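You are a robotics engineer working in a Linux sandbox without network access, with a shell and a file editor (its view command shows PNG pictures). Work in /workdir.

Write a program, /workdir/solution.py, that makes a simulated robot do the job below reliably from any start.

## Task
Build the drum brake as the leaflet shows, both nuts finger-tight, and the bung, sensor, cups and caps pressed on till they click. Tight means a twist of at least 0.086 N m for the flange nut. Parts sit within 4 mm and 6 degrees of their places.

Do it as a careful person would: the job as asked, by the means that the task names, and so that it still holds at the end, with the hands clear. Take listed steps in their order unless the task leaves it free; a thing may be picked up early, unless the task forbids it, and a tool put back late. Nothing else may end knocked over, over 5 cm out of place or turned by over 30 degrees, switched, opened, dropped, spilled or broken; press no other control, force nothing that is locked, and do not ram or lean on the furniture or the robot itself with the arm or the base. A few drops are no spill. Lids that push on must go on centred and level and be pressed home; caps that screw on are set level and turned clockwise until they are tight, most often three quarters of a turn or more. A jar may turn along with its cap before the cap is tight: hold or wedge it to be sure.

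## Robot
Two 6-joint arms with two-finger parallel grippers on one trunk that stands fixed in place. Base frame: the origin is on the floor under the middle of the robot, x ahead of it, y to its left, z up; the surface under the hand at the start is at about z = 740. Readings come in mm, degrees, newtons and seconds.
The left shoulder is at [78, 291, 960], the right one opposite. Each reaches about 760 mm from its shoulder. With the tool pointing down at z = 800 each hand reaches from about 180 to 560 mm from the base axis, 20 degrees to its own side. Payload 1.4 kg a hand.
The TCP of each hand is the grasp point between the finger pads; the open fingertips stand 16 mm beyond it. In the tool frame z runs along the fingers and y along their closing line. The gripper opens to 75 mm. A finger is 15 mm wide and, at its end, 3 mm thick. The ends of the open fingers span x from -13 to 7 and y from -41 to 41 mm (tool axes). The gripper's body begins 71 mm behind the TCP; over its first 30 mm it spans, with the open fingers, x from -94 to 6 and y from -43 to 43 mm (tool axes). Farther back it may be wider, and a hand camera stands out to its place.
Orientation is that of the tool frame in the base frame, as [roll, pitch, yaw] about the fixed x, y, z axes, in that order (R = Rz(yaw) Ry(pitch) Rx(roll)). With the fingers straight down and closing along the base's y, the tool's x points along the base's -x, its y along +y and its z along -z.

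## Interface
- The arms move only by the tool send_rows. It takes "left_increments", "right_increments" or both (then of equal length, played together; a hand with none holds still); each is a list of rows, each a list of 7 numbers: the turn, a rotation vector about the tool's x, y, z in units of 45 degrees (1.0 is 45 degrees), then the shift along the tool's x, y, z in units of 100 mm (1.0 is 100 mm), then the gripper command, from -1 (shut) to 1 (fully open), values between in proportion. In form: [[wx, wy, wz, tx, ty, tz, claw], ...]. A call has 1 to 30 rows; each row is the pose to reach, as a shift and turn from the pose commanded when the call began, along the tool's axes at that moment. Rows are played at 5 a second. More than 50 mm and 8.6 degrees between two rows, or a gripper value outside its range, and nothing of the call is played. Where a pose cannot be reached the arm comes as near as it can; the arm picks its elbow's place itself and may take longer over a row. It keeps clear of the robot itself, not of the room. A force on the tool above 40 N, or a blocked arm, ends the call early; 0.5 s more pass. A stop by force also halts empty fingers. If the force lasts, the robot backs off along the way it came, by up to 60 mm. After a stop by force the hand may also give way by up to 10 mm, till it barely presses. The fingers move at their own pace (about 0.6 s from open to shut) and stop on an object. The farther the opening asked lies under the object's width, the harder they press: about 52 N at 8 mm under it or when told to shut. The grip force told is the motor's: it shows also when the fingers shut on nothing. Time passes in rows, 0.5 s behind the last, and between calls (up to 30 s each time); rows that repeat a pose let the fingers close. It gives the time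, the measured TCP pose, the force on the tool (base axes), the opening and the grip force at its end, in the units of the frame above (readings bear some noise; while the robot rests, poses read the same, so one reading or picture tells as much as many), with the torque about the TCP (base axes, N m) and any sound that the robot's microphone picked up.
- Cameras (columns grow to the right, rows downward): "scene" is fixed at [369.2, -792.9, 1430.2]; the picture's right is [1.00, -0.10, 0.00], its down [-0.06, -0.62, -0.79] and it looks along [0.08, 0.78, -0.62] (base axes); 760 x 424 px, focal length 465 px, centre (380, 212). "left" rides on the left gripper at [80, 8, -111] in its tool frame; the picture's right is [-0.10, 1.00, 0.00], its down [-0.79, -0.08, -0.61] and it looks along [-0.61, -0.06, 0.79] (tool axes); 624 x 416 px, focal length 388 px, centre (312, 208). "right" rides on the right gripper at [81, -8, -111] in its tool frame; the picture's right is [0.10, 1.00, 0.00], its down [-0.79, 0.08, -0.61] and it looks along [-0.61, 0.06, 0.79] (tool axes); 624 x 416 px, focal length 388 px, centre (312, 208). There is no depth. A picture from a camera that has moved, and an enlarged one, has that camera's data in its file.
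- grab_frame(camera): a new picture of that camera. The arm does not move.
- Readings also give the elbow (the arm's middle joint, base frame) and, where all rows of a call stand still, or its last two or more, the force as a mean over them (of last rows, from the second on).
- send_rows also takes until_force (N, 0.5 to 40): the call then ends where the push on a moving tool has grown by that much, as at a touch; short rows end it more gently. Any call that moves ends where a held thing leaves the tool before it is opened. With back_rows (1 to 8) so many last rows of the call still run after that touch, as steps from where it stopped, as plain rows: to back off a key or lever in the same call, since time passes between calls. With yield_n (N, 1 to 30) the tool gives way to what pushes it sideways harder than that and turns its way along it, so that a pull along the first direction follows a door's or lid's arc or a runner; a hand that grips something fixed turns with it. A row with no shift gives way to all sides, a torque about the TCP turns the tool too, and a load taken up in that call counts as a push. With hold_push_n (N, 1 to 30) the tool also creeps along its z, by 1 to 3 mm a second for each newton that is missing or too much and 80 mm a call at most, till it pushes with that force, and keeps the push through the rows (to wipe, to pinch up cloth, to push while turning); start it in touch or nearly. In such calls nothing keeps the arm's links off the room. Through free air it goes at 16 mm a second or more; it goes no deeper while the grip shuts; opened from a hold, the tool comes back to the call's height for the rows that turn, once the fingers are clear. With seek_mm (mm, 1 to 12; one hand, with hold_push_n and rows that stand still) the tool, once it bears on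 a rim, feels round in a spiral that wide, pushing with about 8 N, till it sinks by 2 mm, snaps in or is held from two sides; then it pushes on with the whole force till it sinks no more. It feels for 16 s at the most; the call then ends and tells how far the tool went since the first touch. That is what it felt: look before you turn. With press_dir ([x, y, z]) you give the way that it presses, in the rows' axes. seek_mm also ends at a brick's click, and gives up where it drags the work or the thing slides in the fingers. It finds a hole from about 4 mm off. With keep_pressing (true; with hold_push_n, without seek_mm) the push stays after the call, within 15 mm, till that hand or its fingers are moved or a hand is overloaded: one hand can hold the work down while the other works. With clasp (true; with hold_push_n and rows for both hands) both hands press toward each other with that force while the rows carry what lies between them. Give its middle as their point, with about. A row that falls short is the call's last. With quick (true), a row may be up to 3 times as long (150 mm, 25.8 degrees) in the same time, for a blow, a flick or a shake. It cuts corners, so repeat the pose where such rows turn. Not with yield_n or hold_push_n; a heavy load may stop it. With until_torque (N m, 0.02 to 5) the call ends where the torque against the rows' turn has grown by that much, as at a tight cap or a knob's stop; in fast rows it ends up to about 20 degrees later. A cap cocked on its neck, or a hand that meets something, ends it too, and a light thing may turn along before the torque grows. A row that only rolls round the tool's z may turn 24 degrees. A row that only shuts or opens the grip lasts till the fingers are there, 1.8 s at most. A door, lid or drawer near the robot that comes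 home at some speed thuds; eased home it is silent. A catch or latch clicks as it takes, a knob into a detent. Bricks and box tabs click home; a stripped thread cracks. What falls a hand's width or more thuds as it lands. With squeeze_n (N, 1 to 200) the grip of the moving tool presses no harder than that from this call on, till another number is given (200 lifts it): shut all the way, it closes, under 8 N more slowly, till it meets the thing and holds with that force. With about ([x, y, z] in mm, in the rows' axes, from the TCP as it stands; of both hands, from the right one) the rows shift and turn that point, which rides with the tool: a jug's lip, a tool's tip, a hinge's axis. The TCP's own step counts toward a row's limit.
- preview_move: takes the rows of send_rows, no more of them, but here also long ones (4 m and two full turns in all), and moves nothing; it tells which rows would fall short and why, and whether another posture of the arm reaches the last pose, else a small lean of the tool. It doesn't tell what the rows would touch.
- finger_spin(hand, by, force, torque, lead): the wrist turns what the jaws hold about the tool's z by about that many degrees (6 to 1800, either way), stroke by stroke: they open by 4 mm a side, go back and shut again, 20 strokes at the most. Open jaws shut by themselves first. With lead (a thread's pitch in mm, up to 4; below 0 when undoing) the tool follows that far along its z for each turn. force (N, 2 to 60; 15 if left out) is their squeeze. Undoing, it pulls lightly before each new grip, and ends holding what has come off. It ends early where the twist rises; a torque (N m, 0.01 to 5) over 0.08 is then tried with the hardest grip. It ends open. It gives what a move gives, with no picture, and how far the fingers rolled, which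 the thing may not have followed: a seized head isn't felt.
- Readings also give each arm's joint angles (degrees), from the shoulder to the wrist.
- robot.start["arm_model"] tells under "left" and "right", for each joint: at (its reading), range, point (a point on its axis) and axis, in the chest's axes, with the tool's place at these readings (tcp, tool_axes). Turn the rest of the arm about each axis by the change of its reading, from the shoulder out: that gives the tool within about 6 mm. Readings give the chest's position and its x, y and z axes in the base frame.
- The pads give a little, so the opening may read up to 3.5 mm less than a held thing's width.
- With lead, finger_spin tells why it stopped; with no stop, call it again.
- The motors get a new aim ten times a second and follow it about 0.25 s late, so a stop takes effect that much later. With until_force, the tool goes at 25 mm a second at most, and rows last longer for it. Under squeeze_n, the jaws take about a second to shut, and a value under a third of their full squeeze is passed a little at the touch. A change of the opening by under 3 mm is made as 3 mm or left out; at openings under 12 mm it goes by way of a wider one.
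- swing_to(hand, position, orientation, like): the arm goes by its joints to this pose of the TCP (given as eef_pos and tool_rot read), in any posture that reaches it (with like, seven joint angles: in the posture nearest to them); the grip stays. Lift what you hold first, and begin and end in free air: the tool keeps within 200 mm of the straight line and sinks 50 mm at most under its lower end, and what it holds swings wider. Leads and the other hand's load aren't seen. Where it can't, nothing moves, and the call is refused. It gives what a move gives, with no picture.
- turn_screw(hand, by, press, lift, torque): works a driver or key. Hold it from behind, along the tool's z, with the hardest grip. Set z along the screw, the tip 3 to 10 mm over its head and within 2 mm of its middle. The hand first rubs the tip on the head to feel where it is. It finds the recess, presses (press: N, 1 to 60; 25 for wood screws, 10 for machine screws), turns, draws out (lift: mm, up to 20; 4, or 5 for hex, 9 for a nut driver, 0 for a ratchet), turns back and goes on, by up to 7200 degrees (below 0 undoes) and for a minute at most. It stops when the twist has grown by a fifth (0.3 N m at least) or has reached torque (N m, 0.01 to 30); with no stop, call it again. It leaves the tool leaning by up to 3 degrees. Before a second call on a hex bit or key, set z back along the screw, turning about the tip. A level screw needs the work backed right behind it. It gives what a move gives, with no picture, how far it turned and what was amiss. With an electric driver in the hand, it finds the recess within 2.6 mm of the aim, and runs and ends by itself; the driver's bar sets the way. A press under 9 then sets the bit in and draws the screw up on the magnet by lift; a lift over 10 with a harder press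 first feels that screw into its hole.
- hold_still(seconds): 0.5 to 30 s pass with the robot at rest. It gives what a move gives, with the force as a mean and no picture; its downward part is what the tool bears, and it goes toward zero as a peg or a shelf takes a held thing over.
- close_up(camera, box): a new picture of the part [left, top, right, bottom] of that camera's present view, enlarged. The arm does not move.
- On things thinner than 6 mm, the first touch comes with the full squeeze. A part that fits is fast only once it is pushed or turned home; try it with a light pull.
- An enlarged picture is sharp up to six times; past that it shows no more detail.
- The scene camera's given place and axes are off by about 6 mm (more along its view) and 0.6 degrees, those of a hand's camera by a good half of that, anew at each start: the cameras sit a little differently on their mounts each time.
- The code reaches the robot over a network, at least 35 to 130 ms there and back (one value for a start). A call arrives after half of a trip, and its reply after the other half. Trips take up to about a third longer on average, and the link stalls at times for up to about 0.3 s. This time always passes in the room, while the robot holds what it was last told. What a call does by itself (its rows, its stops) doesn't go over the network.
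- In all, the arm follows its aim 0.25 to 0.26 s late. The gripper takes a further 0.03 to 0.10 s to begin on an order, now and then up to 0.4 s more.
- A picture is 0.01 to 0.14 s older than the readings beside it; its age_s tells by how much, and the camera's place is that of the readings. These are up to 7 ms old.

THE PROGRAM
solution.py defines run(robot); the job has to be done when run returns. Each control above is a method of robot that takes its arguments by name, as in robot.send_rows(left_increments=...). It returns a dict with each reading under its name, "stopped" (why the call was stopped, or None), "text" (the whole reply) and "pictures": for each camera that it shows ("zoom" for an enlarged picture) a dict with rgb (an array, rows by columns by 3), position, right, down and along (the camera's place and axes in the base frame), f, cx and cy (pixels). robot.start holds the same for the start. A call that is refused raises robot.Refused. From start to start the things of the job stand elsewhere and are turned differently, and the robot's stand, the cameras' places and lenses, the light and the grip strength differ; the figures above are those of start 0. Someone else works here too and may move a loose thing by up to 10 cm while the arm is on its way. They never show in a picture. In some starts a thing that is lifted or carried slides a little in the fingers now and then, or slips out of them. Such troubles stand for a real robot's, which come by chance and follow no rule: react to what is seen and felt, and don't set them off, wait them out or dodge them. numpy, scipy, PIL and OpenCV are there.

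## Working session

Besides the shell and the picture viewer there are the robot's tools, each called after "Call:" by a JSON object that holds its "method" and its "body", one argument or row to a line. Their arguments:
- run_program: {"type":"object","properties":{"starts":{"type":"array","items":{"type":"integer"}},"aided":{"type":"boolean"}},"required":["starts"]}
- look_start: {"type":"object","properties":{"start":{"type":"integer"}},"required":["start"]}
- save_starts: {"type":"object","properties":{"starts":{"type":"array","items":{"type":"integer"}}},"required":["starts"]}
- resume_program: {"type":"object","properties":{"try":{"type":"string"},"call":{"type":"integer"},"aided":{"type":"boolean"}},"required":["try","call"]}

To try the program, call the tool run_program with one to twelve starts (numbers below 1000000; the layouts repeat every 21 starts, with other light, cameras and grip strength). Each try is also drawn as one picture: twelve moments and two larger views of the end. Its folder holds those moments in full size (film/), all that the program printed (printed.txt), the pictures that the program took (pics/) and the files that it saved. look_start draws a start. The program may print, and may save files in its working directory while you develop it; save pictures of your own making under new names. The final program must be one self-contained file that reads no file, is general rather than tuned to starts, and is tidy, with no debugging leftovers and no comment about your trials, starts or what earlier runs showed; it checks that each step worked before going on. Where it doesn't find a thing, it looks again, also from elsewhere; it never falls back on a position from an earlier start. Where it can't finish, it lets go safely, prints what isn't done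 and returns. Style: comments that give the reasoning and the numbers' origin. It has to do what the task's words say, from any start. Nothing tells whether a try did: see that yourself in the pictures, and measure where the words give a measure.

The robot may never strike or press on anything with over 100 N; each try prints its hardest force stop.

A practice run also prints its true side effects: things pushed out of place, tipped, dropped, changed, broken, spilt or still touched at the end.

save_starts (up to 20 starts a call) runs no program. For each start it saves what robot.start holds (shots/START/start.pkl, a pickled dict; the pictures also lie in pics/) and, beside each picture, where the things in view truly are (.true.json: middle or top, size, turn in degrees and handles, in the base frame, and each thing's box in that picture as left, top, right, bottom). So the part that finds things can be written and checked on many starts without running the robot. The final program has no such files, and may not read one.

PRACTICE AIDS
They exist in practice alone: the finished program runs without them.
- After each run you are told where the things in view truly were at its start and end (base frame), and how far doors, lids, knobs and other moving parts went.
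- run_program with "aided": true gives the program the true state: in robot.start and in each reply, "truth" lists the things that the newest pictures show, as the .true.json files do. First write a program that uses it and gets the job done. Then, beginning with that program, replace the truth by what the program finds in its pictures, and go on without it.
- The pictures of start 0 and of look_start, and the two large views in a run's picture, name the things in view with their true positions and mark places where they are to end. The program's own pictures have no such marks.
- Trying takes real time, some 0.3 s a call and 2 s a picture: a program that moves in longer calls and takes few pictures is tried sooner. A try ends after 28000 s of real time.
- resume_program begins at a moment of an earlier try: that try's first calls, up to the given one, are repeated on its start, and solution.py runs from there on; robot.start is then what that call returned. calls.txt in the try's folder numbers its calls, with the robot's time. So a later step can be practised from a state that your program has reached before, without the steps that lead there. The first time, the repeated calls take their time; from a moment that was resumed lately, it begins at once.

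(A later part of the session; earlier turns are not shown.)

```bash
cd /workdir/dev; cat src/10_geo.py src/20_parts.py
```

```text
"""Builds the drum brake of the leaflet with two soft arms and their hand cameras.

The arms' readings are off by millimetres and degrees, while the parts fit their pins within a millimetre. So every
part is known by its shape, and its pose is measured by fitting the shape's edges to the hand cameras' pictures. One
Kalman filter holds the parts' poses together with the arms' errors. Each part is then picked with a grasp that is
planned for both ends of its way, steered over its seat by eye, lowered, pressed or screwed home, and checked.

Lengths are in mm, angles in degrees, forces in N. Poses are 4 x 4 matrices.
"""
from contextlib import suppress
from dataclasses import dataclass, field, replace
from functools import cached_property, lru_cache
from itertools import product

import cv2
import numpy as np
from scipy.linalg import block_diag
from scipy.spatial import ConvexHull, Delaunay, KDTree
from scipy.spatial.transform import Rotation

# ---------------------------------------------------------------- poses

UP = np.array([0.0, 0.0, 1.0])


def turn(x=0.0, y=0.0, z=0.0):
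    """The pose that turns by a rotation vector."""
    pose = np.eye(4)
    pose[:3, :3] = cv2.Rodrigues(np.radians([x, y, z], dtype=float))[0]
    return pose


def shift(x=0.0, y=0.0, z=0.0):
    pose = np.eye(4)
    pose[:3, 3] = x, y, z
    return pose


def about(point, turned):
    """The same turn, about a point."""
    return shift(*point) @ turned @ shift(*-point)


def inv(pose):
    back = np.eye(4)
    back[:3, :3] = pose[:3, :3].T
    back[:3, 3] = -pose[:3, :3].T @ pose[:3, 3]
    return back


def from_twist(twist):
    """A small motion, given as three shifts and a rotation vector, as a pose."""
    return shift(*twist[:3]) @ turn(*twist[3:])


def from_twists(twists):
    poses = np.tile(np.eye(4), (len(twists), 1, 1))
    poses[:, :3, :3] = Rotation.from_rotvec(twists[:, 3:], degrees=True).as_matrix()
    poses[:, :3, 3] = twists[:, :3]
    return poses


def to_twist(pose):
    return np.r_[pose[:3, 3], Rotation.from_matrix(pose[:3, :3]).as_rotvec(degrees=True)]


def carry(pose):
    """The 6 x 6 matrix that takes a twist from a pose's own frame into the frame that the pose is given in."""
    rot, out = pose[:3, :3], np.zeros((6, 6))
    out[:3, :3] = out[3:, 3:] = rot
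    out[:3, 3:] = np.cross(pose[:3, 3], rot, axisb=0, axisc=0) * np.pi / 180
    return out


def apply(pose, points):
    return np.asarray(points, float) @ pose[:3, :3].T + pose[:3, 3]


def norm(vectors):
    return np.sqrt(np.square(vectors).sum(-1))


def unit(vectors):
    return vectors / (norm(vectors)[..., None] + 1e-12)


def heading(pose):
    return np.degrees(np.arctan2(pose[1, 0], pose[0, 0]))


def lean(pose):
    """The angle between a pose's z axis and that of the frame it is given in."""
    return np.degrees(np.arccos(np.clip(pose[2, 2], -1, 1)))


def spread(*sigmas):
    return np.diag(np.square(np.array(sigmas, float)))


# ---------------------------------------------------------------- shapes

# Median colours in the hand cameras' pictures, scaled to this colour of the table. Bare metal mirrors whatever is
# around it, so it may be of any brightness.
COLOURS = dict(table=(190, 185, 160), dark=(50, 50, 49), post=(24, 24, 22), light=(128, 122, 98), grey=(111, 110, 107),
               web=(130, 132, 128), brown=(75, 64, 47), black=(34, 33, 30), finger=(45, 44, 38), purple=(84, 61, 96),
               yellow=(182, 154, 40), teal=(60, 122, 117), green=(46, 77, 45), red=(124, 47, 39), blue=(45, 69, 113),
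               tray=(59, 91, 130), orange=(192, 120, 51), brass=(150, 125, 50), metal=(150, 148, 135))
TOLERANCES = dict(table=0.045, metal=0.11)   # of the hue, where it doesn't go with the colour's strength
PAINTS = list(COLOURS)
PALETTE = np.array(list(COLOURS.values()), float)


class Shape:
    """Triangles, which hide things, and line pieces, which may show as edges.

    A line has the normals of the two faces beside it if it shows only as an outline, and zeros if it is a crease."""

    def __init__(self, triangles, paints, lines, normals):
        self.triangles, self.paints, self.lines, self.normals = triangles, paints, lines, normals

    def __add__(self, other):
        return Shape(*(np.concatenate([getattr(self, name), getattr(other, name)])
                       for name in ("triangles", "paints", "lines", "normals")))

    def __radd__(self, zero):
        return self

    def at(self, pose):
        return Shape(apply(pose, self.triangles), self.paints, apply(pose, self.lines), self.normals @ pose[:3, :3].T)

    def mirrored(self):
        flip = np.array([1.0, -1.0, 1.0])
        return Shape((self.triangles * flip)[:, ::-1], self.paints, self.lines * flip, self.normals * flip)

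    def plain(self):
        """The same solid without edges to look for."""
        return Shape(self.triangles, self.paints, self.lines[:0], self.normals[:0])

    @cached_property
    def corners(self):
        points = self.triangles.reshape(-1, 3)
        return points[ConvexHull(points).vertices]

    @cached_property
    def cloud(self):
        """Points all over the surface, about 2 mm apart."""
        steps = np.ceil(norm(self.triangles - np.roll(self.triangles, 1, 1)).max(1) / 2).astype(int)
        points = []
        for count in np.unique(steps[steps > 0]):
            shares = np.array([(i, j, count - i - j) for i in range(count + 1) for j in range(count + 1 - i)]) / count
            points.append((shares @ self.triangles[steps == count]).reshape(-1, 3))
        points = np.concatenate(points)
        return points[np.unique(np.round(points / 2) @ (1e6, 1e3, 1), return_index=True)[1]]


def loft(rings, paint, creases=None):
    """The skin over a stack of closed rings of points, anticlockwise seen from above and listed upwards.

    There is one paint, or one for each band between two rings; creases names the rings that show as edges."""
    rings = np.asarray(rings, float)
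    ahead = np.roll(rings, -1, 1)
    a, b, c, d = rings[:-1], ahead[:-1], ahead[1:], rings[1:]
    normal = unit(np.cross(c - a, d - b))
    beside = np.stack([normal, np.roll(normal, 1, 1)], 2)
    beside[(beside[:, :, 0] * beside[:, :, 1]).sum(-1) < np.cos(np.radians(32))] = 0
    around = np.stack([rings, ahead], 2)[slice(None) if creases is None else list(creases)].reshape(-1, 2, 3)
    names = np.broadcast_to([PAINTS.index(name) for name in paint.split()], len(a))
    return Shape(np.stack([np.stack([a, b, c], 2), np.stack([a, c, d], 2)], 2).reshape(-1, 3, 3),
                 np.repeat(names, 2 * rings.shape[1]),
                 np.concatenate([around, np.stack([a, d], 2).reshape(-1, 2, 3)]),
                 np.concatenate([np.zeros_like(around), beside.reshape(-1, 2, 3)]))


def arc(radius, first=0.0, last=345.0, count=24, x=0.0, y=0.0):
    angles = np.radians(np.linspace(first, last, count))
    return np.c_[x + radius * np.cos(angles), y + radius * np.sin(angles)]


def level(outline, z):
    return np.c_[outline, np.full(len(outline), z)]


def lathe(profile, paint, x=0.0, y=0.0, count=24, creases=None):
    """A turned piece. The profile of (radius, height) runs up the outside and down the inside."""
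    return loft([level(arc(r, 0, 360 - 360 / count, count, x, y), z) for r, z in profile], paint, creases)


def slab(outline, low, high, paint, holes=(), depths=None):
    """A flat piece with an anticlockwise outline and round holes (x, y, radius), whose depths may have another paint."""
    outline = np.asarray(outline, float)
    bores = [arc(r, x=x, y=y) for x, y, r in holes]
    walls = loft([level(outline, low), level(outline, high)], paint)
    for hole in holes:
        walls += (lathe([(hole[2], high), (hole[2], low), (0, low)], depths, *hole[:2], creases=(0,)) if depths
                  else lathe([(hole[2], high), (hole[2], low)], paint, *hole[:2]))
    # Points along the long sides keep the triangles of the faces inside the outline.
    sides = [np.linspace(a, b, int(norm(b - a) / 10) + 1, endpoint=False)
             for a, b in zip(outline, np.roll(outline, -1, 0))]
    points = np.concatenate(sides + bores)
    faces = points[Delaunay(points).simplices]
    faces = faces[[cv2.pointPolygonTest(outline.astype(np.float32), tuple(middle), False) > 0
                   and all(norm(middle - (x, y)) > r for x, y, r in holes) for middle in faces.mean(1)]]
    faces = np.concatenate([np.insert(faces, 2, high, 2), np.insert(faces[:, ::-1], 2, low, 2)])
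    return walls + Shape(faces, np.full(len(faces), PAINTS.index(paint)), walls.lines[:0], walls.normals[:0])


def oblong(length, width, corner=0.0, x=0.0, y=0.0):
    """The outline of a rectangle, with round corners if wanted."""
    return np.concatenate([arc(corner, 90 * k, 90 * k + 90, 5 if corner else 1,
                               x + sx * (length / 2 - corner), y + sy * (width / 2 - corner))
                           for k, (sx, sy) in enumerate([(1, 1), (-1, 1), (-1, -1), (1, -1)])])


def band(inner, outer, first, last, low, high, paint):
    """A curved wall between two radii and two angles."""
    section = np.array([(inner, low), (inner, high), (outer, high), (outer, low)], float)
    angles = np.linspace(first, last, 25)
    rings = [apply(turn(z=angle), np.insert(section, 1, 0, 1)) for angle in angles]
    return loft([np.tile(rings[0].mean(0), (4, 1))] + rings + [np.tile(rings[-1].mean(0), (4, 1))], paint, (1, -2))


def pin(x, y, radius, low, high):
    return lathe([(radius, low), (radius, high - 1.1), (radius - 1.1, high), (0, high)], "metal", x, y, 18)


# ---------------------------------------------------------------- the brake's parts
# All sizes were measured in enlarged pictures of the parts, the seats in the leaflet's drawings. The plate's frame
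# has its origin in the middle of the plate's floor and its x axis towards the wheel cylinder's socket.

TABLE = 740.0            # the table's height, as the task gives it
FLOOR = TABLE + 28.0     # the plate's floor, on its pedestal
RAILS = TABLE + 13.0     # the top of the rails that flat parts lie on in the tray
ALONG_Y = turn(x=-90)    # lays a turned piece down


def shade(radius):
    """The darkness at the bottom of a deep hole."""
    return lathe([(radius, 0.8), (0, 0.8)], "dark").plain()


def dish_shape():
    return (lathe([(113, -5.3), (113, 8.2), (110.7, 8.2), (110.7, 0), (0, 0)], "post dark post dark", count=72)
            + lathe([(15.7, 0), (15.7, 4.3), (0, 4.3)], "metal light", count=36))


def plate_shape():
    shape = dish_shape()
    for x, y, outer, inner, top in ((-27, 29, 11, 7.15, 12.2), (-24, -22, 10, 6.2, 6.2)):
        shape += lathe([(outer, 0), (outer, top - 0.5), (outer - 0.5, top), (inner + 1.25, top), (inner, top - 1.25),
                        (inner, 0)], "dark light light light dark", x, y, creases=(1, 4))
    side = pin(-78, 15, 4, 0, 37) + pin(0, 79, 2.5, 0, 41)
    for x, y in ((-77, 34), (-12, 62), (72, 48)):
        side += lathe([(4.8, 0), (4.8, 14), (3.8, 15), (0, 15)], "post post dark", x, y, 18, (0, 2))
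    outer, inner = oblong(33, 35, x=72), oblong(26.8, 28.8, x=72)
    socket = loft([level(outer, 0), level(outer, 6), level(inner, 6), level(inner, 0)], "dark light dark", (1, 2))
    pedestal = slab(oblong(84, 254), -28, -22, "grey") + sum(
        lathe([(7, -22), (7, -16), (0, -16)], "metal", x, y, 6) for x in (-31, 31) for y in (-115, 115))
    return shape + side + side.mirrored() + socket + pedestal.plain()


def tray_shape():
    return slab(oblong(194, 120), 0, 3, "tray") + sum(
        slab(oblong(192, 5, y=y), 3, 13, "tray") for y in (-56.5, -14, 14, 56.5))


def cylinder_shape():
    end = [(0, -38.2), (4.2, -38.2), (5.2, -37.2), (5.2, -33), (9.9, -33), (13.6, -24), (13, -24)]
    body = lathe(end + [(r, -z) for r, z in end[::-1]],
                 "metal metal metal black black black grey black black black metal metal metal",
                 count=32, creases=(1, 4, 5, 8, 9, 12))
    # The foot's edges are rounded off.
    return body.at(shift(z=20) @ ALONG_Y) + slab(oblong(25.2, 28, 1), 0.4, 9.4, "grey") + slab(oblong(23, 25), 0, 10, "grey").plain()


def shoe_shape(third_pin):
    """A shoe as it sits on the plate's left side."""
    inner = [(-68, 25.2), (-62, 34), (-45, 36), (-28, 46), (0, 52), (26, 48), (42, 42), (60, 39.1)]
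    return (slab(np.r_[arc(93.5, 25.2, 164.2, 25), inner], 15, 18, "web", [(0, 79, 3.15)])
            + band(93.5, 95.5, 32.2, 147.8, 0, 33, "web") + band(95.5, 100, 35, 145, 1, 32, "brown")
            + pin(48, 60, 3, 18, 30.5) + pin(-57, 44, 3, 18, 29.5) + pin(*third_pin, 3, 18, 26.5))


def nut_shape():
    hexagon = [level(arc(r / np.cos(np.pi / 6), 0, 300, 6), z) for r, z in ((6.4, 1.6), (6.4, 11.4), (6, 11.8), (3.4, 11.8))]
    return (lathe([(4.3, 0), (8.25, 0), (8.25, 1.6), (6.4, 3)], "metal", creases=(0, 1, 2)) + loft(hexagon, "metal", (1, 2))
            + lathe([(4.8, 11.8), (4.3, 11.8), (4.3, 0)], "metal", creases=(1,)) + shade(4.3))


def pawl_shape():
    outline = np.r_[arc(7.45, -78, 102, 7, 48, 60), [(29.9, 64.6)], arc(6.1, 60, 215, 6, 16, 66), [(11.6, 58), (7.7, 51.2)],
                    arc(4.4, 180, 360, 7, 12.1, 27.2), [(16.4, 48.5), (19.4, 53.7), (24.6, 50.4), (28.3, 49.6)]]
    return slab(outline, 0, 3, "orange", [(48, 60, 3.5), (16, 66, 3.5)]) + pin(28, 57, 3, 3, 15)


def lever_shape():
    outline = np.r_[arc(7.4, -94, 86, 7, 48, -60), [(30, -50), (-28.6, -47)], arc(7.3, 50, 230, 7, -41, -44),
                    [(-36.5, -59.8), (-32.4, -61.6), (29.3, -64.8)]]
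    return (slab(outline, 0, 3, "brass", [(48, -60, 3.5), (-32, -54, 3.5)]) + pin(28, -57, 3, 3, 15)
            + slab(oblong(10, 2.4, 0, -41.3, -41), 3, 13.5, "brass"))


def strut_shape():
    fork = slab([(7, 44.2), (7, 64), (3.9, 64), (3.9, 52.4), (-3.9, 52.4), (-3.9, 64), (-7, 64), (-7, 44.2)], 0, 8, "metal")
    rod = (lathe([(4, -44.2), (4, 44.2)], "metal", creases=())
           + lathe([(4, 24), (9.5, 24), (9.5, 28), (4, 28)], "brass", creases=(1, 2)))
    return rod.at(shift(z=4) @ ALONG_Y) + fork + fork.at(turn(z=180))


def spring_shape(span, coil, paint):
    """A return spring: a close-wound coil between two eyes of round wire."""
    wire = np.insert(arc(1.1, 330, 0, 12, 5.4, 1.1), 1, 0, 1)
    end = (loft([apply(shift(y=span / 2) @ turn(z=angle), wire) for angle in range(0, 361, 20)], paint, ())
           + lathe([(1.1, coil / 2), (1.1, span / 2 - 5.4)], paint, count=12, creases=()).at(shift(z=1.1) @ ALONG_Y))
    body = lathe([(0, -coil / 2), (5.55, -coil / 2), (5.55, coil / 2), (0, coil / 2)], paint, creases=(1, 2))
    return body.at(shift(z=6) @ ALONG_Y) + end + end.mirrored()


@dataclass
class Grip:
    """A way to hold a part, in the part's frame."""
    point: tuple            # midway between the pads
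    yaw: float              # 0 closes along y
    width: float
    sink: float             # how far the fingertips reach below the point
    swings: tuple = (0,)    # turns out of the level that the closing line may take, on a round bar
    cost: float = 0.0       # how much less welcome it is than the best grip


@dataclass(eq=False)
class Kind:
    """One sort of part. Its own frame has its origin on the underside, and the plate's axes when it is seated."""
    name: str
    shape: Shape
    paint: str              # the colour to look for
    symmetry: int = 1       # equal poses in one turn; 0 if it is round
    seats: list = field(default_factory=list)
    travel: float = 0.0     # how far above the seat it first meets its pin or hole
    grips: list = field(default_factory=list)
    tows: list = field(default_factory=list)   # grips that do only for sliding it over the table
    rights: list = field(default_factory=list)   # grips for when it has tipped over, if they are other ones
    clicks: bool = False
    screws: bool = False
    spots: tuple = (None,)  # where that colour may show, if not in the middle
    in_tray: bool = False
    pegs: tuple = ()        # the pins of other parts that it goes onto: their kind, and x and y in the plate's frame
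    drop: float = 0.0       # how far above the seat it is let go
    rolls: tuple = ()       # the turns about its y axis at which it may come to rest after a fall
    error: float = 0.06     # how far its true outline may lie from the shape's
    highest: float = 3.2    # how high it may seem on its seat; one that is caught on a pin or rim is mostly 6 mm high

    @cached_property
    def middle(self):
        return (self.shape.corners.min(0) + self.shape.corners.max(0)) / 2

    @cached_property
    def size(self):
        return norm(self.shape.corners - self.middle).max()

    @property
    def fastens(self):
        return self.clicks or self.screws

    def rest(self, height, x=0, y=0):
        """Its pose on a level when it is tipped about its axes by these angles."""
        return shift(z=height - apply(turn(x, y), self.shape.corners)[:, 2].min()) @ turn(x, y)

    def turns(self, step=15):
        """The turns that leave it looking the same."""
        return [turn(z=angle) for angle in np.arange(0, 360, 360 / self.symmetry if self.symmetry else step)]


def in_place(name, shape, paint, origin, **more):
    """A kind whose shape is given in the plate's frame."""
    return Kind(name, shape.at(shift(-origin[0], -origin[1])), paint, 1, [origin], **more)


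def rim_grips(side):
    return [Grip((96.75 * np.cos(np.radians(angle)), side * (96.75 * np.sin(np.radians(angle)) - 70), 27),
                 side * (angle - 90), 6.5, 7, cost=abs(angle - 90) / 15) for angle in range(70, 111, 10)]


def pin_grips(x, y):
    return [Grip((x, y, 10), yaw, 6, 5) for yaw in range(0, 180, 15)]


def bar_grips(z, width, sink, places, swings):
    return [Grip((0, y, z), 90, width, sink, swings, abs(y) / 15) for y in places]


def eye_grips(span):
    return [Grip((0, span / 2, 1.1), yaw, 13, 1.3) for yaw in range(0, 360, 15)]


ROLLS = (30, 60, 90, 120, 150, 180)   # half of them will do for a part whose two faces are alike
DISH = Kind("plate's round outline", dish_shape(), "dark", 0)
PLATE = Kind("backing plate", plate_shape(), "dark")
TRAY = Kind("tray", tray_shape(), "tray", 2)
SENSOR = Kind("sensor", lathe([(0, 0), (7, 0), (7, 10), (9.5, 10), (9.5, 25), (8.5, 26), (5, 26), (5, 33.5), (4.4, 34.1), (0, 34.1)],
                              "black black purple purple purple purple metal metal metal", creases=(1, 3, 4, 5, 7, 8)),
              "purple", 0, [(-27, 29, 2)], 10, [Grip((0, 0, 21), 0, 19, 6)], clicks=True, rolls=ROLLS)
BUNG = Kind("bung", lathe([(0, 0), (6, 0), (6, 5.2), (9, 5.2), (9, 13.4), (7.5, 15.9), (0, 15.9)], "yellow", creases=(3, 4, 5)),
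            "yellow", 0, [(-24, -22, 2)], 4.2, [Grip((0, 0, 11), 0, 18, 4)], clicks=True, rolls=ROLLS)
BLOCK = Kind("anchor block", slab(oblong(20, 48, 3), 0, 18, "grey", [(0, 15, 4.3), (0, -15, 4.3)], "dark"), "grey", 2,
             [(-78, 0, 0)], 37, [Grip((0, 0, 12), 90, 20, 7), Grip((0, 0, 12), 0, 48, 7, cost=0.5)], rolls=ROLLS[:3])
# The farther the fingers swing round the barrel, the sooner one of them meets the foot. With one edge of that on the
# socket's rim, it stands only 2 mm too high.
CYLINDER = Kind("wheel cylinder", cylinder_shape(), "grey", 2, [(72, 0, 0)], 4.9,
                [Grip((0, 0, 20), 90, 26, sink, (-swing, swing), cost)
                 for swing, sink, cost in ((3, 9, 0), (10, 7.5, 0), (15, 6.3, 0.2), (20, 5, 1))],
                rights=[Grip((0, y, 20), 90, 26, sink, range(-180, 180, 10), cost)   # beside the foot
                        for y in (-23, 23) for sink, cost in ((6, 0), (3.5, 4))], rolls=(90,), highest=0.9)
LEADING = in_place("leading shoe", shoe_shape((16, 66)), "brown", (0, 70, 0), travel=26, grips=rim_grips(1),
                   spots=level(arc(98, 55, 125, 3, y=-70), 26))
TRAILING = in_place("trailing shoe", shoe_shape((-32, 54)).mirrored(), "brown", (0, -70, 0), travel=26,
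                    grips=rim_grips(-1), spots=level(arc(98, -55, -125, 3, y=70), 26))
COVER = Kind("cover plate", slab(oblong(22, 68, 6), 0, 3, "brass", [(0, 15, 4.5), (0, -15, 4.5)]), "brass", 2,
             [(-78, 0, 18)], 19, [Grip((0, 0, 1.5), 90, 22, 4), Grip((0, 0, 1.5), 0, 68, 4, cost=1),
                                  Grip((0, 0, 1.5), 90, 22, 1.5, cost=4)], in_tray=True, drop=3.5)
NUT = Kind("flange nut", nut_shape(), "metal", 6, [(-78, 15, 21), (-78, -15, 21)], 16, [Grip((0, 0, 8.5), 0, 13, 3.5)],
           screws=True, drop=6.5, rolls=ROLLS, highest=9)   # it stands 6.5 mm high on its stud's thread
# A coil, drawn as a tube. It has 4 mm of play on its pin at y = 79, and settles about 1 mm outwards when it is let go.
GREEN = Kind("hold-down spring", lathe([(8.3, 0.8), (8.3, 13.2), (6.6, 13.2), (6.6, 0.8)], "green") + shade(6.6), "green", 0,
             [(0, 78, 18), (0, -78, 18)], 23, [Grip((0, 0, 8), 0, 16.6, 4)], drop=2, rolls=ROLLS[:3], error=0.6)
CUP = Kind("spring cup", lathe([(2.8, 0), (10.6, 0), (10.6, 2.7), (10.6, 9.1), (9.4, 9.1), (9.4, 4), (3.8, 4), (2.8, 3.2), (2.8, 0)],
                               "metal", count=32, creases=range(2, 9)),
           "metal", 0, [(0, 79, 32), (0, -79, 32)], 9, [Grip((0, 0, 5.5), 0, 21.2, 3.7)], clicks=True, rolls=ROLLS)
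PAWL = in_place("pawl", pawl_shape(), "orange", (28, 57, 18), travel=12.5, grips=pin_grips(0, 0), in_tray=True,
                pegs=((LEADING, 48, 60), (LEADING, 16, 66)))
LEVER = in_place("handbrake lever", lever_shape(), "brass", (8, -56, 18), travel=12.5, grips=pin_grips(20, -1), in_tray=True,
                 pegs=((TRAILING, 48, -60), (TRAILING, -32, -54)))
STRUT = Kind("strut", strut_shape(), "brass", 1, [(28, 0, 21)], 12, bar_grips(4, 8, 5, (-10, 0), (-24, -12, 0, 12, 24)),
             spots=((0, 26, 6),), in_tray=True, pegs=((PAWL, 28, 57), (LEVER, 28, -57)), rolls=ROLLS[:3])
RED = Kind("red spring", spring_shape(120, 62, "red"), "red", 2, [(48, 0, 21)], 9.5,
           bar_grips(6, 11.8, 4, (0,), (-12, 0, 12)) + [Grip((0, 0, 7), 0, 64, 4, cost=2)], eye_grips(120),
           pegs=((LEADING, 48, 60), (TRAILING, 48, -60)), rolls=ROLLS)
BLUE = Kind("blue spring", spring_shape(88, 44, "blue"), "blue", 2, [(-57, 0, 18)], 11.5,
            bar_grips(6, 11.8, 4, (0,), (-12, 0, 12)) + [Grip((0, 0, 7), 0, 46, 4, cost=2)], eye_grips(88),
            pegs=((LEADING, -57, 44), (TRAILING, -57, -44)), rolls=ROLLS)
CAP = Kind("pivot cap", lathe([(0, 7), (3.1, 7), (3.1, 0), (7, 0), (7, 9), (6, 10), (0, 10)], "black black teal teal teal teal",
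                              creases=(2, 3, 4, 5)),
           "teal", 0, [(48, 60, 23.2), (48, -60, 23.2)], 7.3, [Grip((0, 0, 6), 0, 14, 3.5)], clicks=True, pegs=RED.pegs, rolls=ROLLS)

# The leaflet's order.
STEPS = [SENSOR, BUNG, BLOCK, CYLINDER, LEADING, TRAILING, COVER, NUT, GREEN, CUP, PAWL, LEVER, STRUT, RED, BLUE, CAP]

# ---------------------------------------------------------------- the hand, in the tool's frame

# Sections through a finger, measured in the hand cameras' pictures: z, x of its front and back, and the distance of its
# outer and inner face from the pad's plane.
FINGER = np.array([(-68, 9.7, -94, 21.5, 2.2), (-52, 9.7, -78, 21.5, 2.2), (-28, 6.8, -46.9, 14.9, 2.4),
                   (-10.5, 6.8, -27.9, 7.5, 0.8), (14.5, 6.7, -6.8, 3.05, 0), (16, 6.8, -4.3, 2.75, 0)])
FINGER_RINGS = np.array([[(front, inner, z), (front, outer, z), (back, outer, z), (back, inner, z)]
                         for z, front, back, outer, inner in FINGER])
FINGER_SHAPE = loft(FINGER_RINGS, "finger", (5,))
BODY_SHAPE = slab(oblong(102, 130, x=-43), -90, -57, "finger").plain()


@lru_cache(maxsize=8)
def hand_shape(width):
    finger = FINGER_SHAPE.at(shift(y=width / 2))
    return finger + finger.mirrored() + BODY_SHAPE
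```

```bash
cd /workdir/dev; cat src/30_vision.py
```

```text
# ---------------------------------------------------------------- seeing a shape in a picture

class Picture:
    """One picture, for things given in its camera's frame. White is the table's colour as this camera shows it."""

    def __init__(self, data, white):
        self.rgb, self.white = np.asarray(data["rgb"]), white
        self.focal, self.centre = data["f"], np.array([data["cx"], data["cy"]]) - 0.5
        self.size = np.array(self.rgb.shape[1::-1])
        self.layers = {}

    def project(self, points):
        return points[..., :2] / np.maximum(points[..., 2:], 1.0) * self.focal + self.centre

    def rays(self, pixels):
        return np.insert((np.asarray(pixels, float) - self.centre) / self.focal, 2, 1.0, -1)

    def holds(self, pixels, margin=0):
        return ((pixels > margin) & (pixels < self.size - 1 - margin)).all(-1)

    def layer(self, key, make):
        if key not in self.layers:
            self.layers[key] = make()
        return self.layers[key]

    def smooth(self, blur):
        return self.layer(("smooth", blur), lambda: cv2.GaussianBlur(self.rgb.astype(np.float32), (0, 0), blur))

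    def slopes(self, blur):
        """The colours' relative change across the blur's width, to the right and downwards."""
        return self.layer(("slopes", blur), lambda: [
            cv2.Sobel(np.log(self.smooth(blur) + 25), -1, *way, scale=blur / 4) for way in ((1, 0), (0, 1))])

    def likeness(self, paint):
        """How much each pixel looks like a paint, from 0 to 1. Shadows change the brightness far more than the hue."""
        def make():
            wanted = np.log(np.add(COLOURS[paint], 8) / np.add(COLOURS["table"], 8))
            miss = self.layer("log", lambda: np.log((self.smooth(0.7) + 8) / (self.white + 8))) - wanted
            bright = miss.mean(2)
            hue = norm(miss - bright[..., None]) / TOLERANCES.get(paint, 0.025 + 0.27 * norm(wanted - wanted.mean()))
            return np.exp(-0.5 * (hue ** 2 + (bright / (2 if paint == "metal" else 0.45)) ** 2)).astype(np.float32)
        return self.layer(paint, make)

    def covered(self, shape):
        """The pixels that a shape covers."""
        mask = np.zeros(self.rgb.shape[:2], np.uint8)
        for triangle in np.clip(self.project(shape.triangles), -9000, 9000).round().astype(np.int32):
            cv2.fillConvexPoly(mask, triangle, 1)
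        return mask


def sample(layer, pixels):
    """A layer's values at rows of pixels."""
    return cv2.remap(layer, pixels.astype(np.float32), None, cv2.INTER_LINEAR, borderMode=cv2.BORDER_REPLICATE)


def first_hit(picture, solid, pixels, ground):
    """Depth and paint of the nearest face behind each pixel; the ground's paint where there is none."""
    tri = solid.triangles
    keep = ((np.cross(tri[:, 1] - tri[:, 0], tri[:, 2] - tri[:, 0]) * tri[:, 0]).sum(1) < -1e-6) & (tri[..., 2].min(1) > 5)
    tri, paints = tri[keep], solid.paints[keep]
    corner = picture.project(tri)
    low, high = corner.min(1), corner.max(1)
    # Pair each triangle with the pixels in its range of columns, then weed the pairs out.
    order = np.argsort(pixels[:, 0])
    first, last = (np.searchsorted(pixels[order, 0], side[:, 0]) for side in (low, high))
    face = np.repeat(np.arange(len(tri)), last - first)
    point = order[np.arange(len(face)) + np.repeat(last - np.cumsum(last - first), last - first)]
    keep = (pixels[point, 1] >= low[face, 1]) & (pixels[point, 1] <= high[face, 1])
    face, point = face[keep], point[keep]
    away = corner[face] - pixels[point, None]
    b, c = np.roll(away, -1, 1), np.roll(away, -2, 1)
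    share = b[..., 0] * c[..., 1] - b[..., 1] * c[..., 0]
    share /= share.sum(1, keepdims=True) - 1e-12
    keep = (share > -1e-6).all(1)
    face, point = face[keep], point[keep]
    found = 1 / (share[keep] / tri[face, :, 2]).sum(1)
    order = np.argsort(-found)
    depth, paint = np.full(len(pixels), 1e6), np.full(len(pixels), PAINTS.index(ground))
    depth[point[order]], paint[point[order]] = found[order], paints[face[order]]
    return depth, paint


class Edges:
    """Points along the edges of a shape that a picture should show, with the colour step expected across each."""

    def __init__(self, picture, shape, pose, others=None, most=500, ground="table"):
        seen = shape.at(pose)
        facing = (seen.normals * seen.lines[:, :1]).sum(-1)
        ends = picture.project(seen.lines)
        length = norm(ends[:, 1] - ends[:, 0])
        length *= (facing[:, 0] * facing[:, 1] <= 0) & (seen.lines[..., 2].min(1) > 20) & picture.holds(ends, -100).any(1)
        total = np.cumsum(length)
        self.gap = max(2.0, total[-1] / most)
        marks = np.arange(self.gap / 2, total[-1], self.gap)
        line = np.searchsorted(total, marks)
        along = seen.lines[line, 1] - seen.lines[line, 0]
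        points = seen.lines[line, 1] - ((total[line] - marks) / length[line])[:, None] * along
        pixels = picture.project(points)
        normals = unit(ends[line, 1] - ends[line, 0])[:, ::-1] * (1, -1)
        depth, paint = (a.reshape(3, -1) for a in first_hit(
            picture, seen if others is None else seen + others,
            np.concatenate([pixels - 1.2 * normals, pixels + 1.2 * normals, pixels]), ground))
        keep = picture.holds(pixels, 3) & (depth[2] > points[:, 2] - 0.4)
        if shape.paints[0] != PAINTS.index("finger"):
            keep &= (paint[:2] != PAINTS.index("finger")).all(0)
        self.picture, self.pixels, self.normals = picture, pixels[keep], normals[keep]
        self.points, self.tangents = apply(inv(pose), points[keep]), unit(along[keep]) @ pose[:3, :3]
        self.paints = paint[:2, keep].T
        # The colours that tell are its own and the ground's.
        own = np.isin(self.paints, shape.paints) & (np.abs(depth[:2] - points[:, 2]) < 4).T[keep]
        self.telling = own | (self.paints == PAINTS.index(ground))
        colours = np.log(PALETTE[self.paints] + 20)
        step = colours[:, 1] - colours[:, 0]
        self.steps = unit(step) * ((norm(step) > 0.6) & (self.paints != PAINTS.index("metal")).all(1))[:, None]

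    def __len__(self):
        return len(self.points)

    def search(self, reach, blur):
        """The best few edge crossings within reach of each point: their offsets (pixels) and strengths (0 to 1)."""
        strides = np.arange(-int(reach / blur) - 2, int(reach / blur) + 3) * blur
        grid = self.pixels[:, None] + strides[:, None] * self.normals[:, None]
        along = self.normals[:, None, ::-1] * (1.5 * blur, -1.5 * blur)
        colour = sum(sample(self.picture.smooth(blur), grid + k * along) for k in (-1, 0, 1)) / 3
        slope = (colour[:, 2:] - colour[:, :-2]) / (colour[:, 1:-1] + 25)
        score = np.where(self.steps.any(1)[:, None], (slope * self.steps[:, None]).sum(-1), norm(slope))
        before, here, after = score[:, :-2], score[:, 1:-1], score[:, 2:]
        offset = strides[2:-2] + blur * np.clip((before - after) / (2 * (before - 2 * here + after) - 1e-9), -0.5, 0.5)
        # Grain gives slopes of about 0.02, the weakest true edges 0.05, most of them 0.2 and more.
        strength = np.where((here > before) & (here >= after) & (here > 0.02), here ** 2 / (here ** 2 + 0.1 ** 2), 0)
        best = np.argsort(-strength, 1)[:, :5]
        self.offset, self.strength = (np.take_along_axis(a, best, 1) for a in (offset, strength))

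    def slope(self, pose):
        """How the points move across their edges, in pixels, with a twist of the pose."""
        points = apply(pose, self.points)
        pull = np.c_[self.normals, -(self.normals * points[:, :2]).sum(1) / points[:, 2]] * self.picture.focal / points[:, 2:]
        pull = pull @ pose[:3, :3]
        return np.c_[pull, np.cross(self.points, pull) * np.pi / 180]

    def match(self, pose, sigma):
        """How far each point lies from its likely crossing at this pose, and how sure that is."""
        moved = ((self.picture.project(apply(pose, self.points)) - self.pixels) * self.normals).sum(1)
        miss = self.offset - moved[:, None]
        weight = self.strength * np.exp(-0.5 * (miss / sigma) ** 2)
        total = weight.sum(1)
        return (weight * miss).sum(1) / (total + 1e-9), total / (total + 0.15)

    def alignment(self):
        """From -1 to 1, how well the picture's slopes run across the edges, however faint they are."""
        right, down = (sample(layer, self.pixels[None])[0] for layer in self.picture.slopes(1.0))
        x, y = self.normals.T[..., None]
        across, along = norm(right * x + down * y) ** 2, norm(right * y - down * x) ** 2
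        return ((across - along) / (across + along + 0.03 ** 2)).mean()

    def agreement(self, picture, poses, blur, count, hidden=None):
        """For each of many poses, how well so many of the points meet the edges and colours that they should."""
        chosen = np.linspace(0, len(self), min(count, len(self)), endpoint=False).astype(int)
        turned = poses[:, :3, :3].transpose(0, 2, 1).astype(np.float32)
        points = self.points[chosen].astype(np.float32) @ turned + poses[:, None, :3, 3].astype(np.float32)
        pixels = picture.project(points)
        ways = unit(picture.project(points + self.tangents[chosen].astype(np.float32) @ turned) - pixels)
        right, down = (sample(layer, pixels) for layer in picture.slopes(blur))
        across, along = right * ways[..., 1:] - down * ways[..., :1], right * ways[..., :1] + down * ways[..., 1:]
        steps = self.steps[chosen]
        score = np.where(steps.any(1), (across * steps).sum(-1), norm(across)) - 0.7 * norm(along)
        score = np.maximum(score / (np.abs(score) + 0.12), -0.2)
        for side, sign in enumerate((-2.0, 2.0)):
            paints, telling = self.paints[chosen, side], self.telling[chosen, side]
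            for paint in set(paints[telling]):
                some = telling & (paints == paint)
                beside = pixels[:, some] + ways[:, some, ::-1] * (sign, -sign)
                score[:, some] += 0.5 * (sample(picture.likeness(PAINTS[paint]), beside) - 0.5)
        seen = picture.holds(pixels, 2)
        if hidden is not None:
            seen &= sample(hidden, pixels) == 0
        return (score * seen).sum(1) / np.maximum(seen.sum(1), 0.8 * len(chosen))


@dataclass
class Fit:
    pose: np.ndarray
    information: np.ndarray   # about a twist of the pose, from this picture alone
    quality: float            # the share of the edges that were found
    edges: Edges

    def beats(self, other):
        """Whether it proves that the thing isn't where the other fit has it. A scrap of an outline fits in many places:
        the farther off, the better it has to fit, unless the colours agree as well."""
        edges, far = self.edges, norm(apply(self.pose - other.pose, self.edges.points)).mean()
        doubtful = edges.agreement(edges.picture, self.pose[None], 1.0, 200)[0] < 0.45
        return (self.quality > other.quality + 0.07 + doubtful * min(far / 40, 0.3)
                and len(edges) * edges.gap > 0.7 * len(other.edges) * other.edges.gap)


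# Fixed draws from a normal distribution, to try out the poses that an estimate leaves open.
DRAWS = np.random.default_rng(0).standard_normal((1500, 6))


def fit_shape(picture, shape, pose, cov, others=None, ground="table"):
    """Fits a shape's edges to a picture, starting from a pose with a covariance. None if it is out of sight."""
    prior, stiffness = pose, np.linalg.inv(cov)
    edges = Edges(picture, shape, pose, others, ground=ground)
    if len(edges) < 12:
        return None
    slope = edges.slope(pose)
    doubt = np.sqrt((slope @ cov * slope).sum(1).mean())
    # Where neighbouring edges could be mistaken for each other, first try many poses, in ever finer rounds.
    best, root, scale = np.zeros((1, 6)), np.linalg.cholesky(cov), 1.4
    while doubt * scale > 2:
        tries = best[np.arange(len(DRAWS)) % len(best)] + scale * DRAWS
        blur = float(np.clip(np.round(doubt * scale / 6), 1, 4))
        score = edges.agreement(picture, prior @ from_twists(tries @ root.T), blur, 70) - 0.004 * (tries ** 2).sum(1)
        best, scale = tries[np.argsort(-score)[:6]], scale / 3
        pose = prior @ from_twist(root @ best[0])
    for reach in (5, 3):
        if reach == 3 or pose is not prior:
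            edges = Edges(picture, shape, pose, others, ground=ground)
        if len(edges) < 12:
            return None
        edges.search(1.5 * reach, 1.0)
        for sigma in np.geomspace(reach / 2, 0.9, 5):
            (miss, weight), slope = edges.match(pose, sigma), edges.slope(pose)
            # Points that lie closer than 16 pixels share their errors.
            weight = weight * min(edges.gap / 16, 1) / sigma ** 2
            information = slope.T @ (slope * weight[:, None])
            pose = pose @ from_twist(np.linalg.solve(
                information + stiffness, slope.T @ (weight * miss) - stiffness @ to_twist(inv(prior) @ pose)))
    return Fit(pose, information, edges.match(pose, 1.0)[1].mean(), edges)


@lru_cache(maxsize=None)
def outline_from(kind, way, ground):
    """A kind's edges as they show from a direction in its own frame."""
    along = -unit(np.array(way, float))
    right = unit(np.cross(along, (0.6, 0.8, 0.01)))
    pose = shift(z=400)
    pose[:3, :3] = right, np.cross(along, right), along
    blank = Picture(dict(rgb=np.zeros((416, 624, 0)), f=600.0, cx=312, cy=208), None)
    return Edges(blank, kind.shape, pose, None, 200, ground)


def propose(picture, camera, kind, rest, ground, wanted, hidden, most, spot=None, both_ways=False):
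    """The likeliest poses of a part that rests like so on some level, with a spot of it over the wanted pixels. They lie
    apart, or if both ways are wanted, they may also point away from each other."""
    spot = apply(rest, (0, 0, kind.shape.corners[:, 2].mean()) if spot is None else spot)
    size = norm((apply(rest, kind.shape.corners) - spot)[:, :2]).max()
    pixel = (camera[2, 3] - spot[2]) / picture.focal
    # The steps shift its edges by no more than the blur's width.
    blur = 3 if kind is DISH else 2 if size > 20 else 1
    stride = blur + 1
    period = 360 if lean(rest) % 180 > 1 else 360 / kind.symmetry if kind.symmetry else 1
    yaws = np.linspace(0, period, int(np.ceil(np.radians(period) * size / pixel / (2 * stride))), endpoint=False)
    # Only the places where its colour shows best are tried.
    colour = picture.likeness(kind.paint) * (1 - picture.likeness("table")) * (hidden == 0)
    colour = cv2.blur(colour, (int(14 / pixel) | 1,) * 2) * wanted
    if kind.paint == "metal" and ground == "table":   # next to no colour at all, so the open table around it has to tell
        around = cv2.blur(np.maximum(picture.likeness("table"), hidden * 0.6), (int(50 / pixel) | 1,) * 2)
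        colour *= around > 0.35
    colour = colour[::stride, ::stride]
    pixels = np.argwhere(colour > 0.03)[np.argsort(-colour[colour > 0.03])][:120000 // len(yaws), ::-1] * stride
    rays = picture.rays(pixels) @ camera[:3, :3].T
    places = camera[:3, 3] + rays * (spot[2] - camera[2, 3]) / rays[:, 2:]
    if not len(places):
        return []
    turned = np.array([turn(z=yaw) @ shift(*-spot[:2]) @ rest for yaw in yaws])
    place, yaw = np.divmod(np.arange(len(places) * len(yaws)), len(yaws))
    # A few points weed out most poses; the rest get more.
    for count, share in ((10, 0.05), (60, 1.0)):
        poses = turned[yaw]
        poses[:, :2, 3] += places[place, :2]
        ways = np.round(2.5 * unit(((camera[:3, 3] - poses[:, :3, 3])[:, None] @ poses[:, :3, :3])[:, 0])).astype(int)
        keys, score = ways @ (100, 10, 1), np.zeros(len(poses))
        for key in np.unique(keys):
            group = np.flatnonzero(keys == key)
            edges = outline_from(kind, tuple(ways[group[0]]), ground)
            for some in np.array_split(group, len(group) * count // 50000 + 1):
                score[some] = edges.agreement(picture, inv(camera) @ poses[some], blur, count, hidden)
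        best = np.argsort(-score)[:int(len(score) * share) + 300]
        place, yaw, poses, score = place[best], yaw[best], poses[best], score[best]
    found = []
    while len(score) and len(found) < most and score[0] > 0.15:
        found.append(poses[0].copy())
        apart = norm(places[place, :2] - places[place[0], :2]) > min(size, 15)
        apart |= both_ways & (np.cos((yaws[yaw] - yaws[yaw[0]]) / period * 2 * np.pi) < 0)
        place, yaw, poses, score = place[apart], yaw[apart], poses[apart], score[apart]
    return found
```

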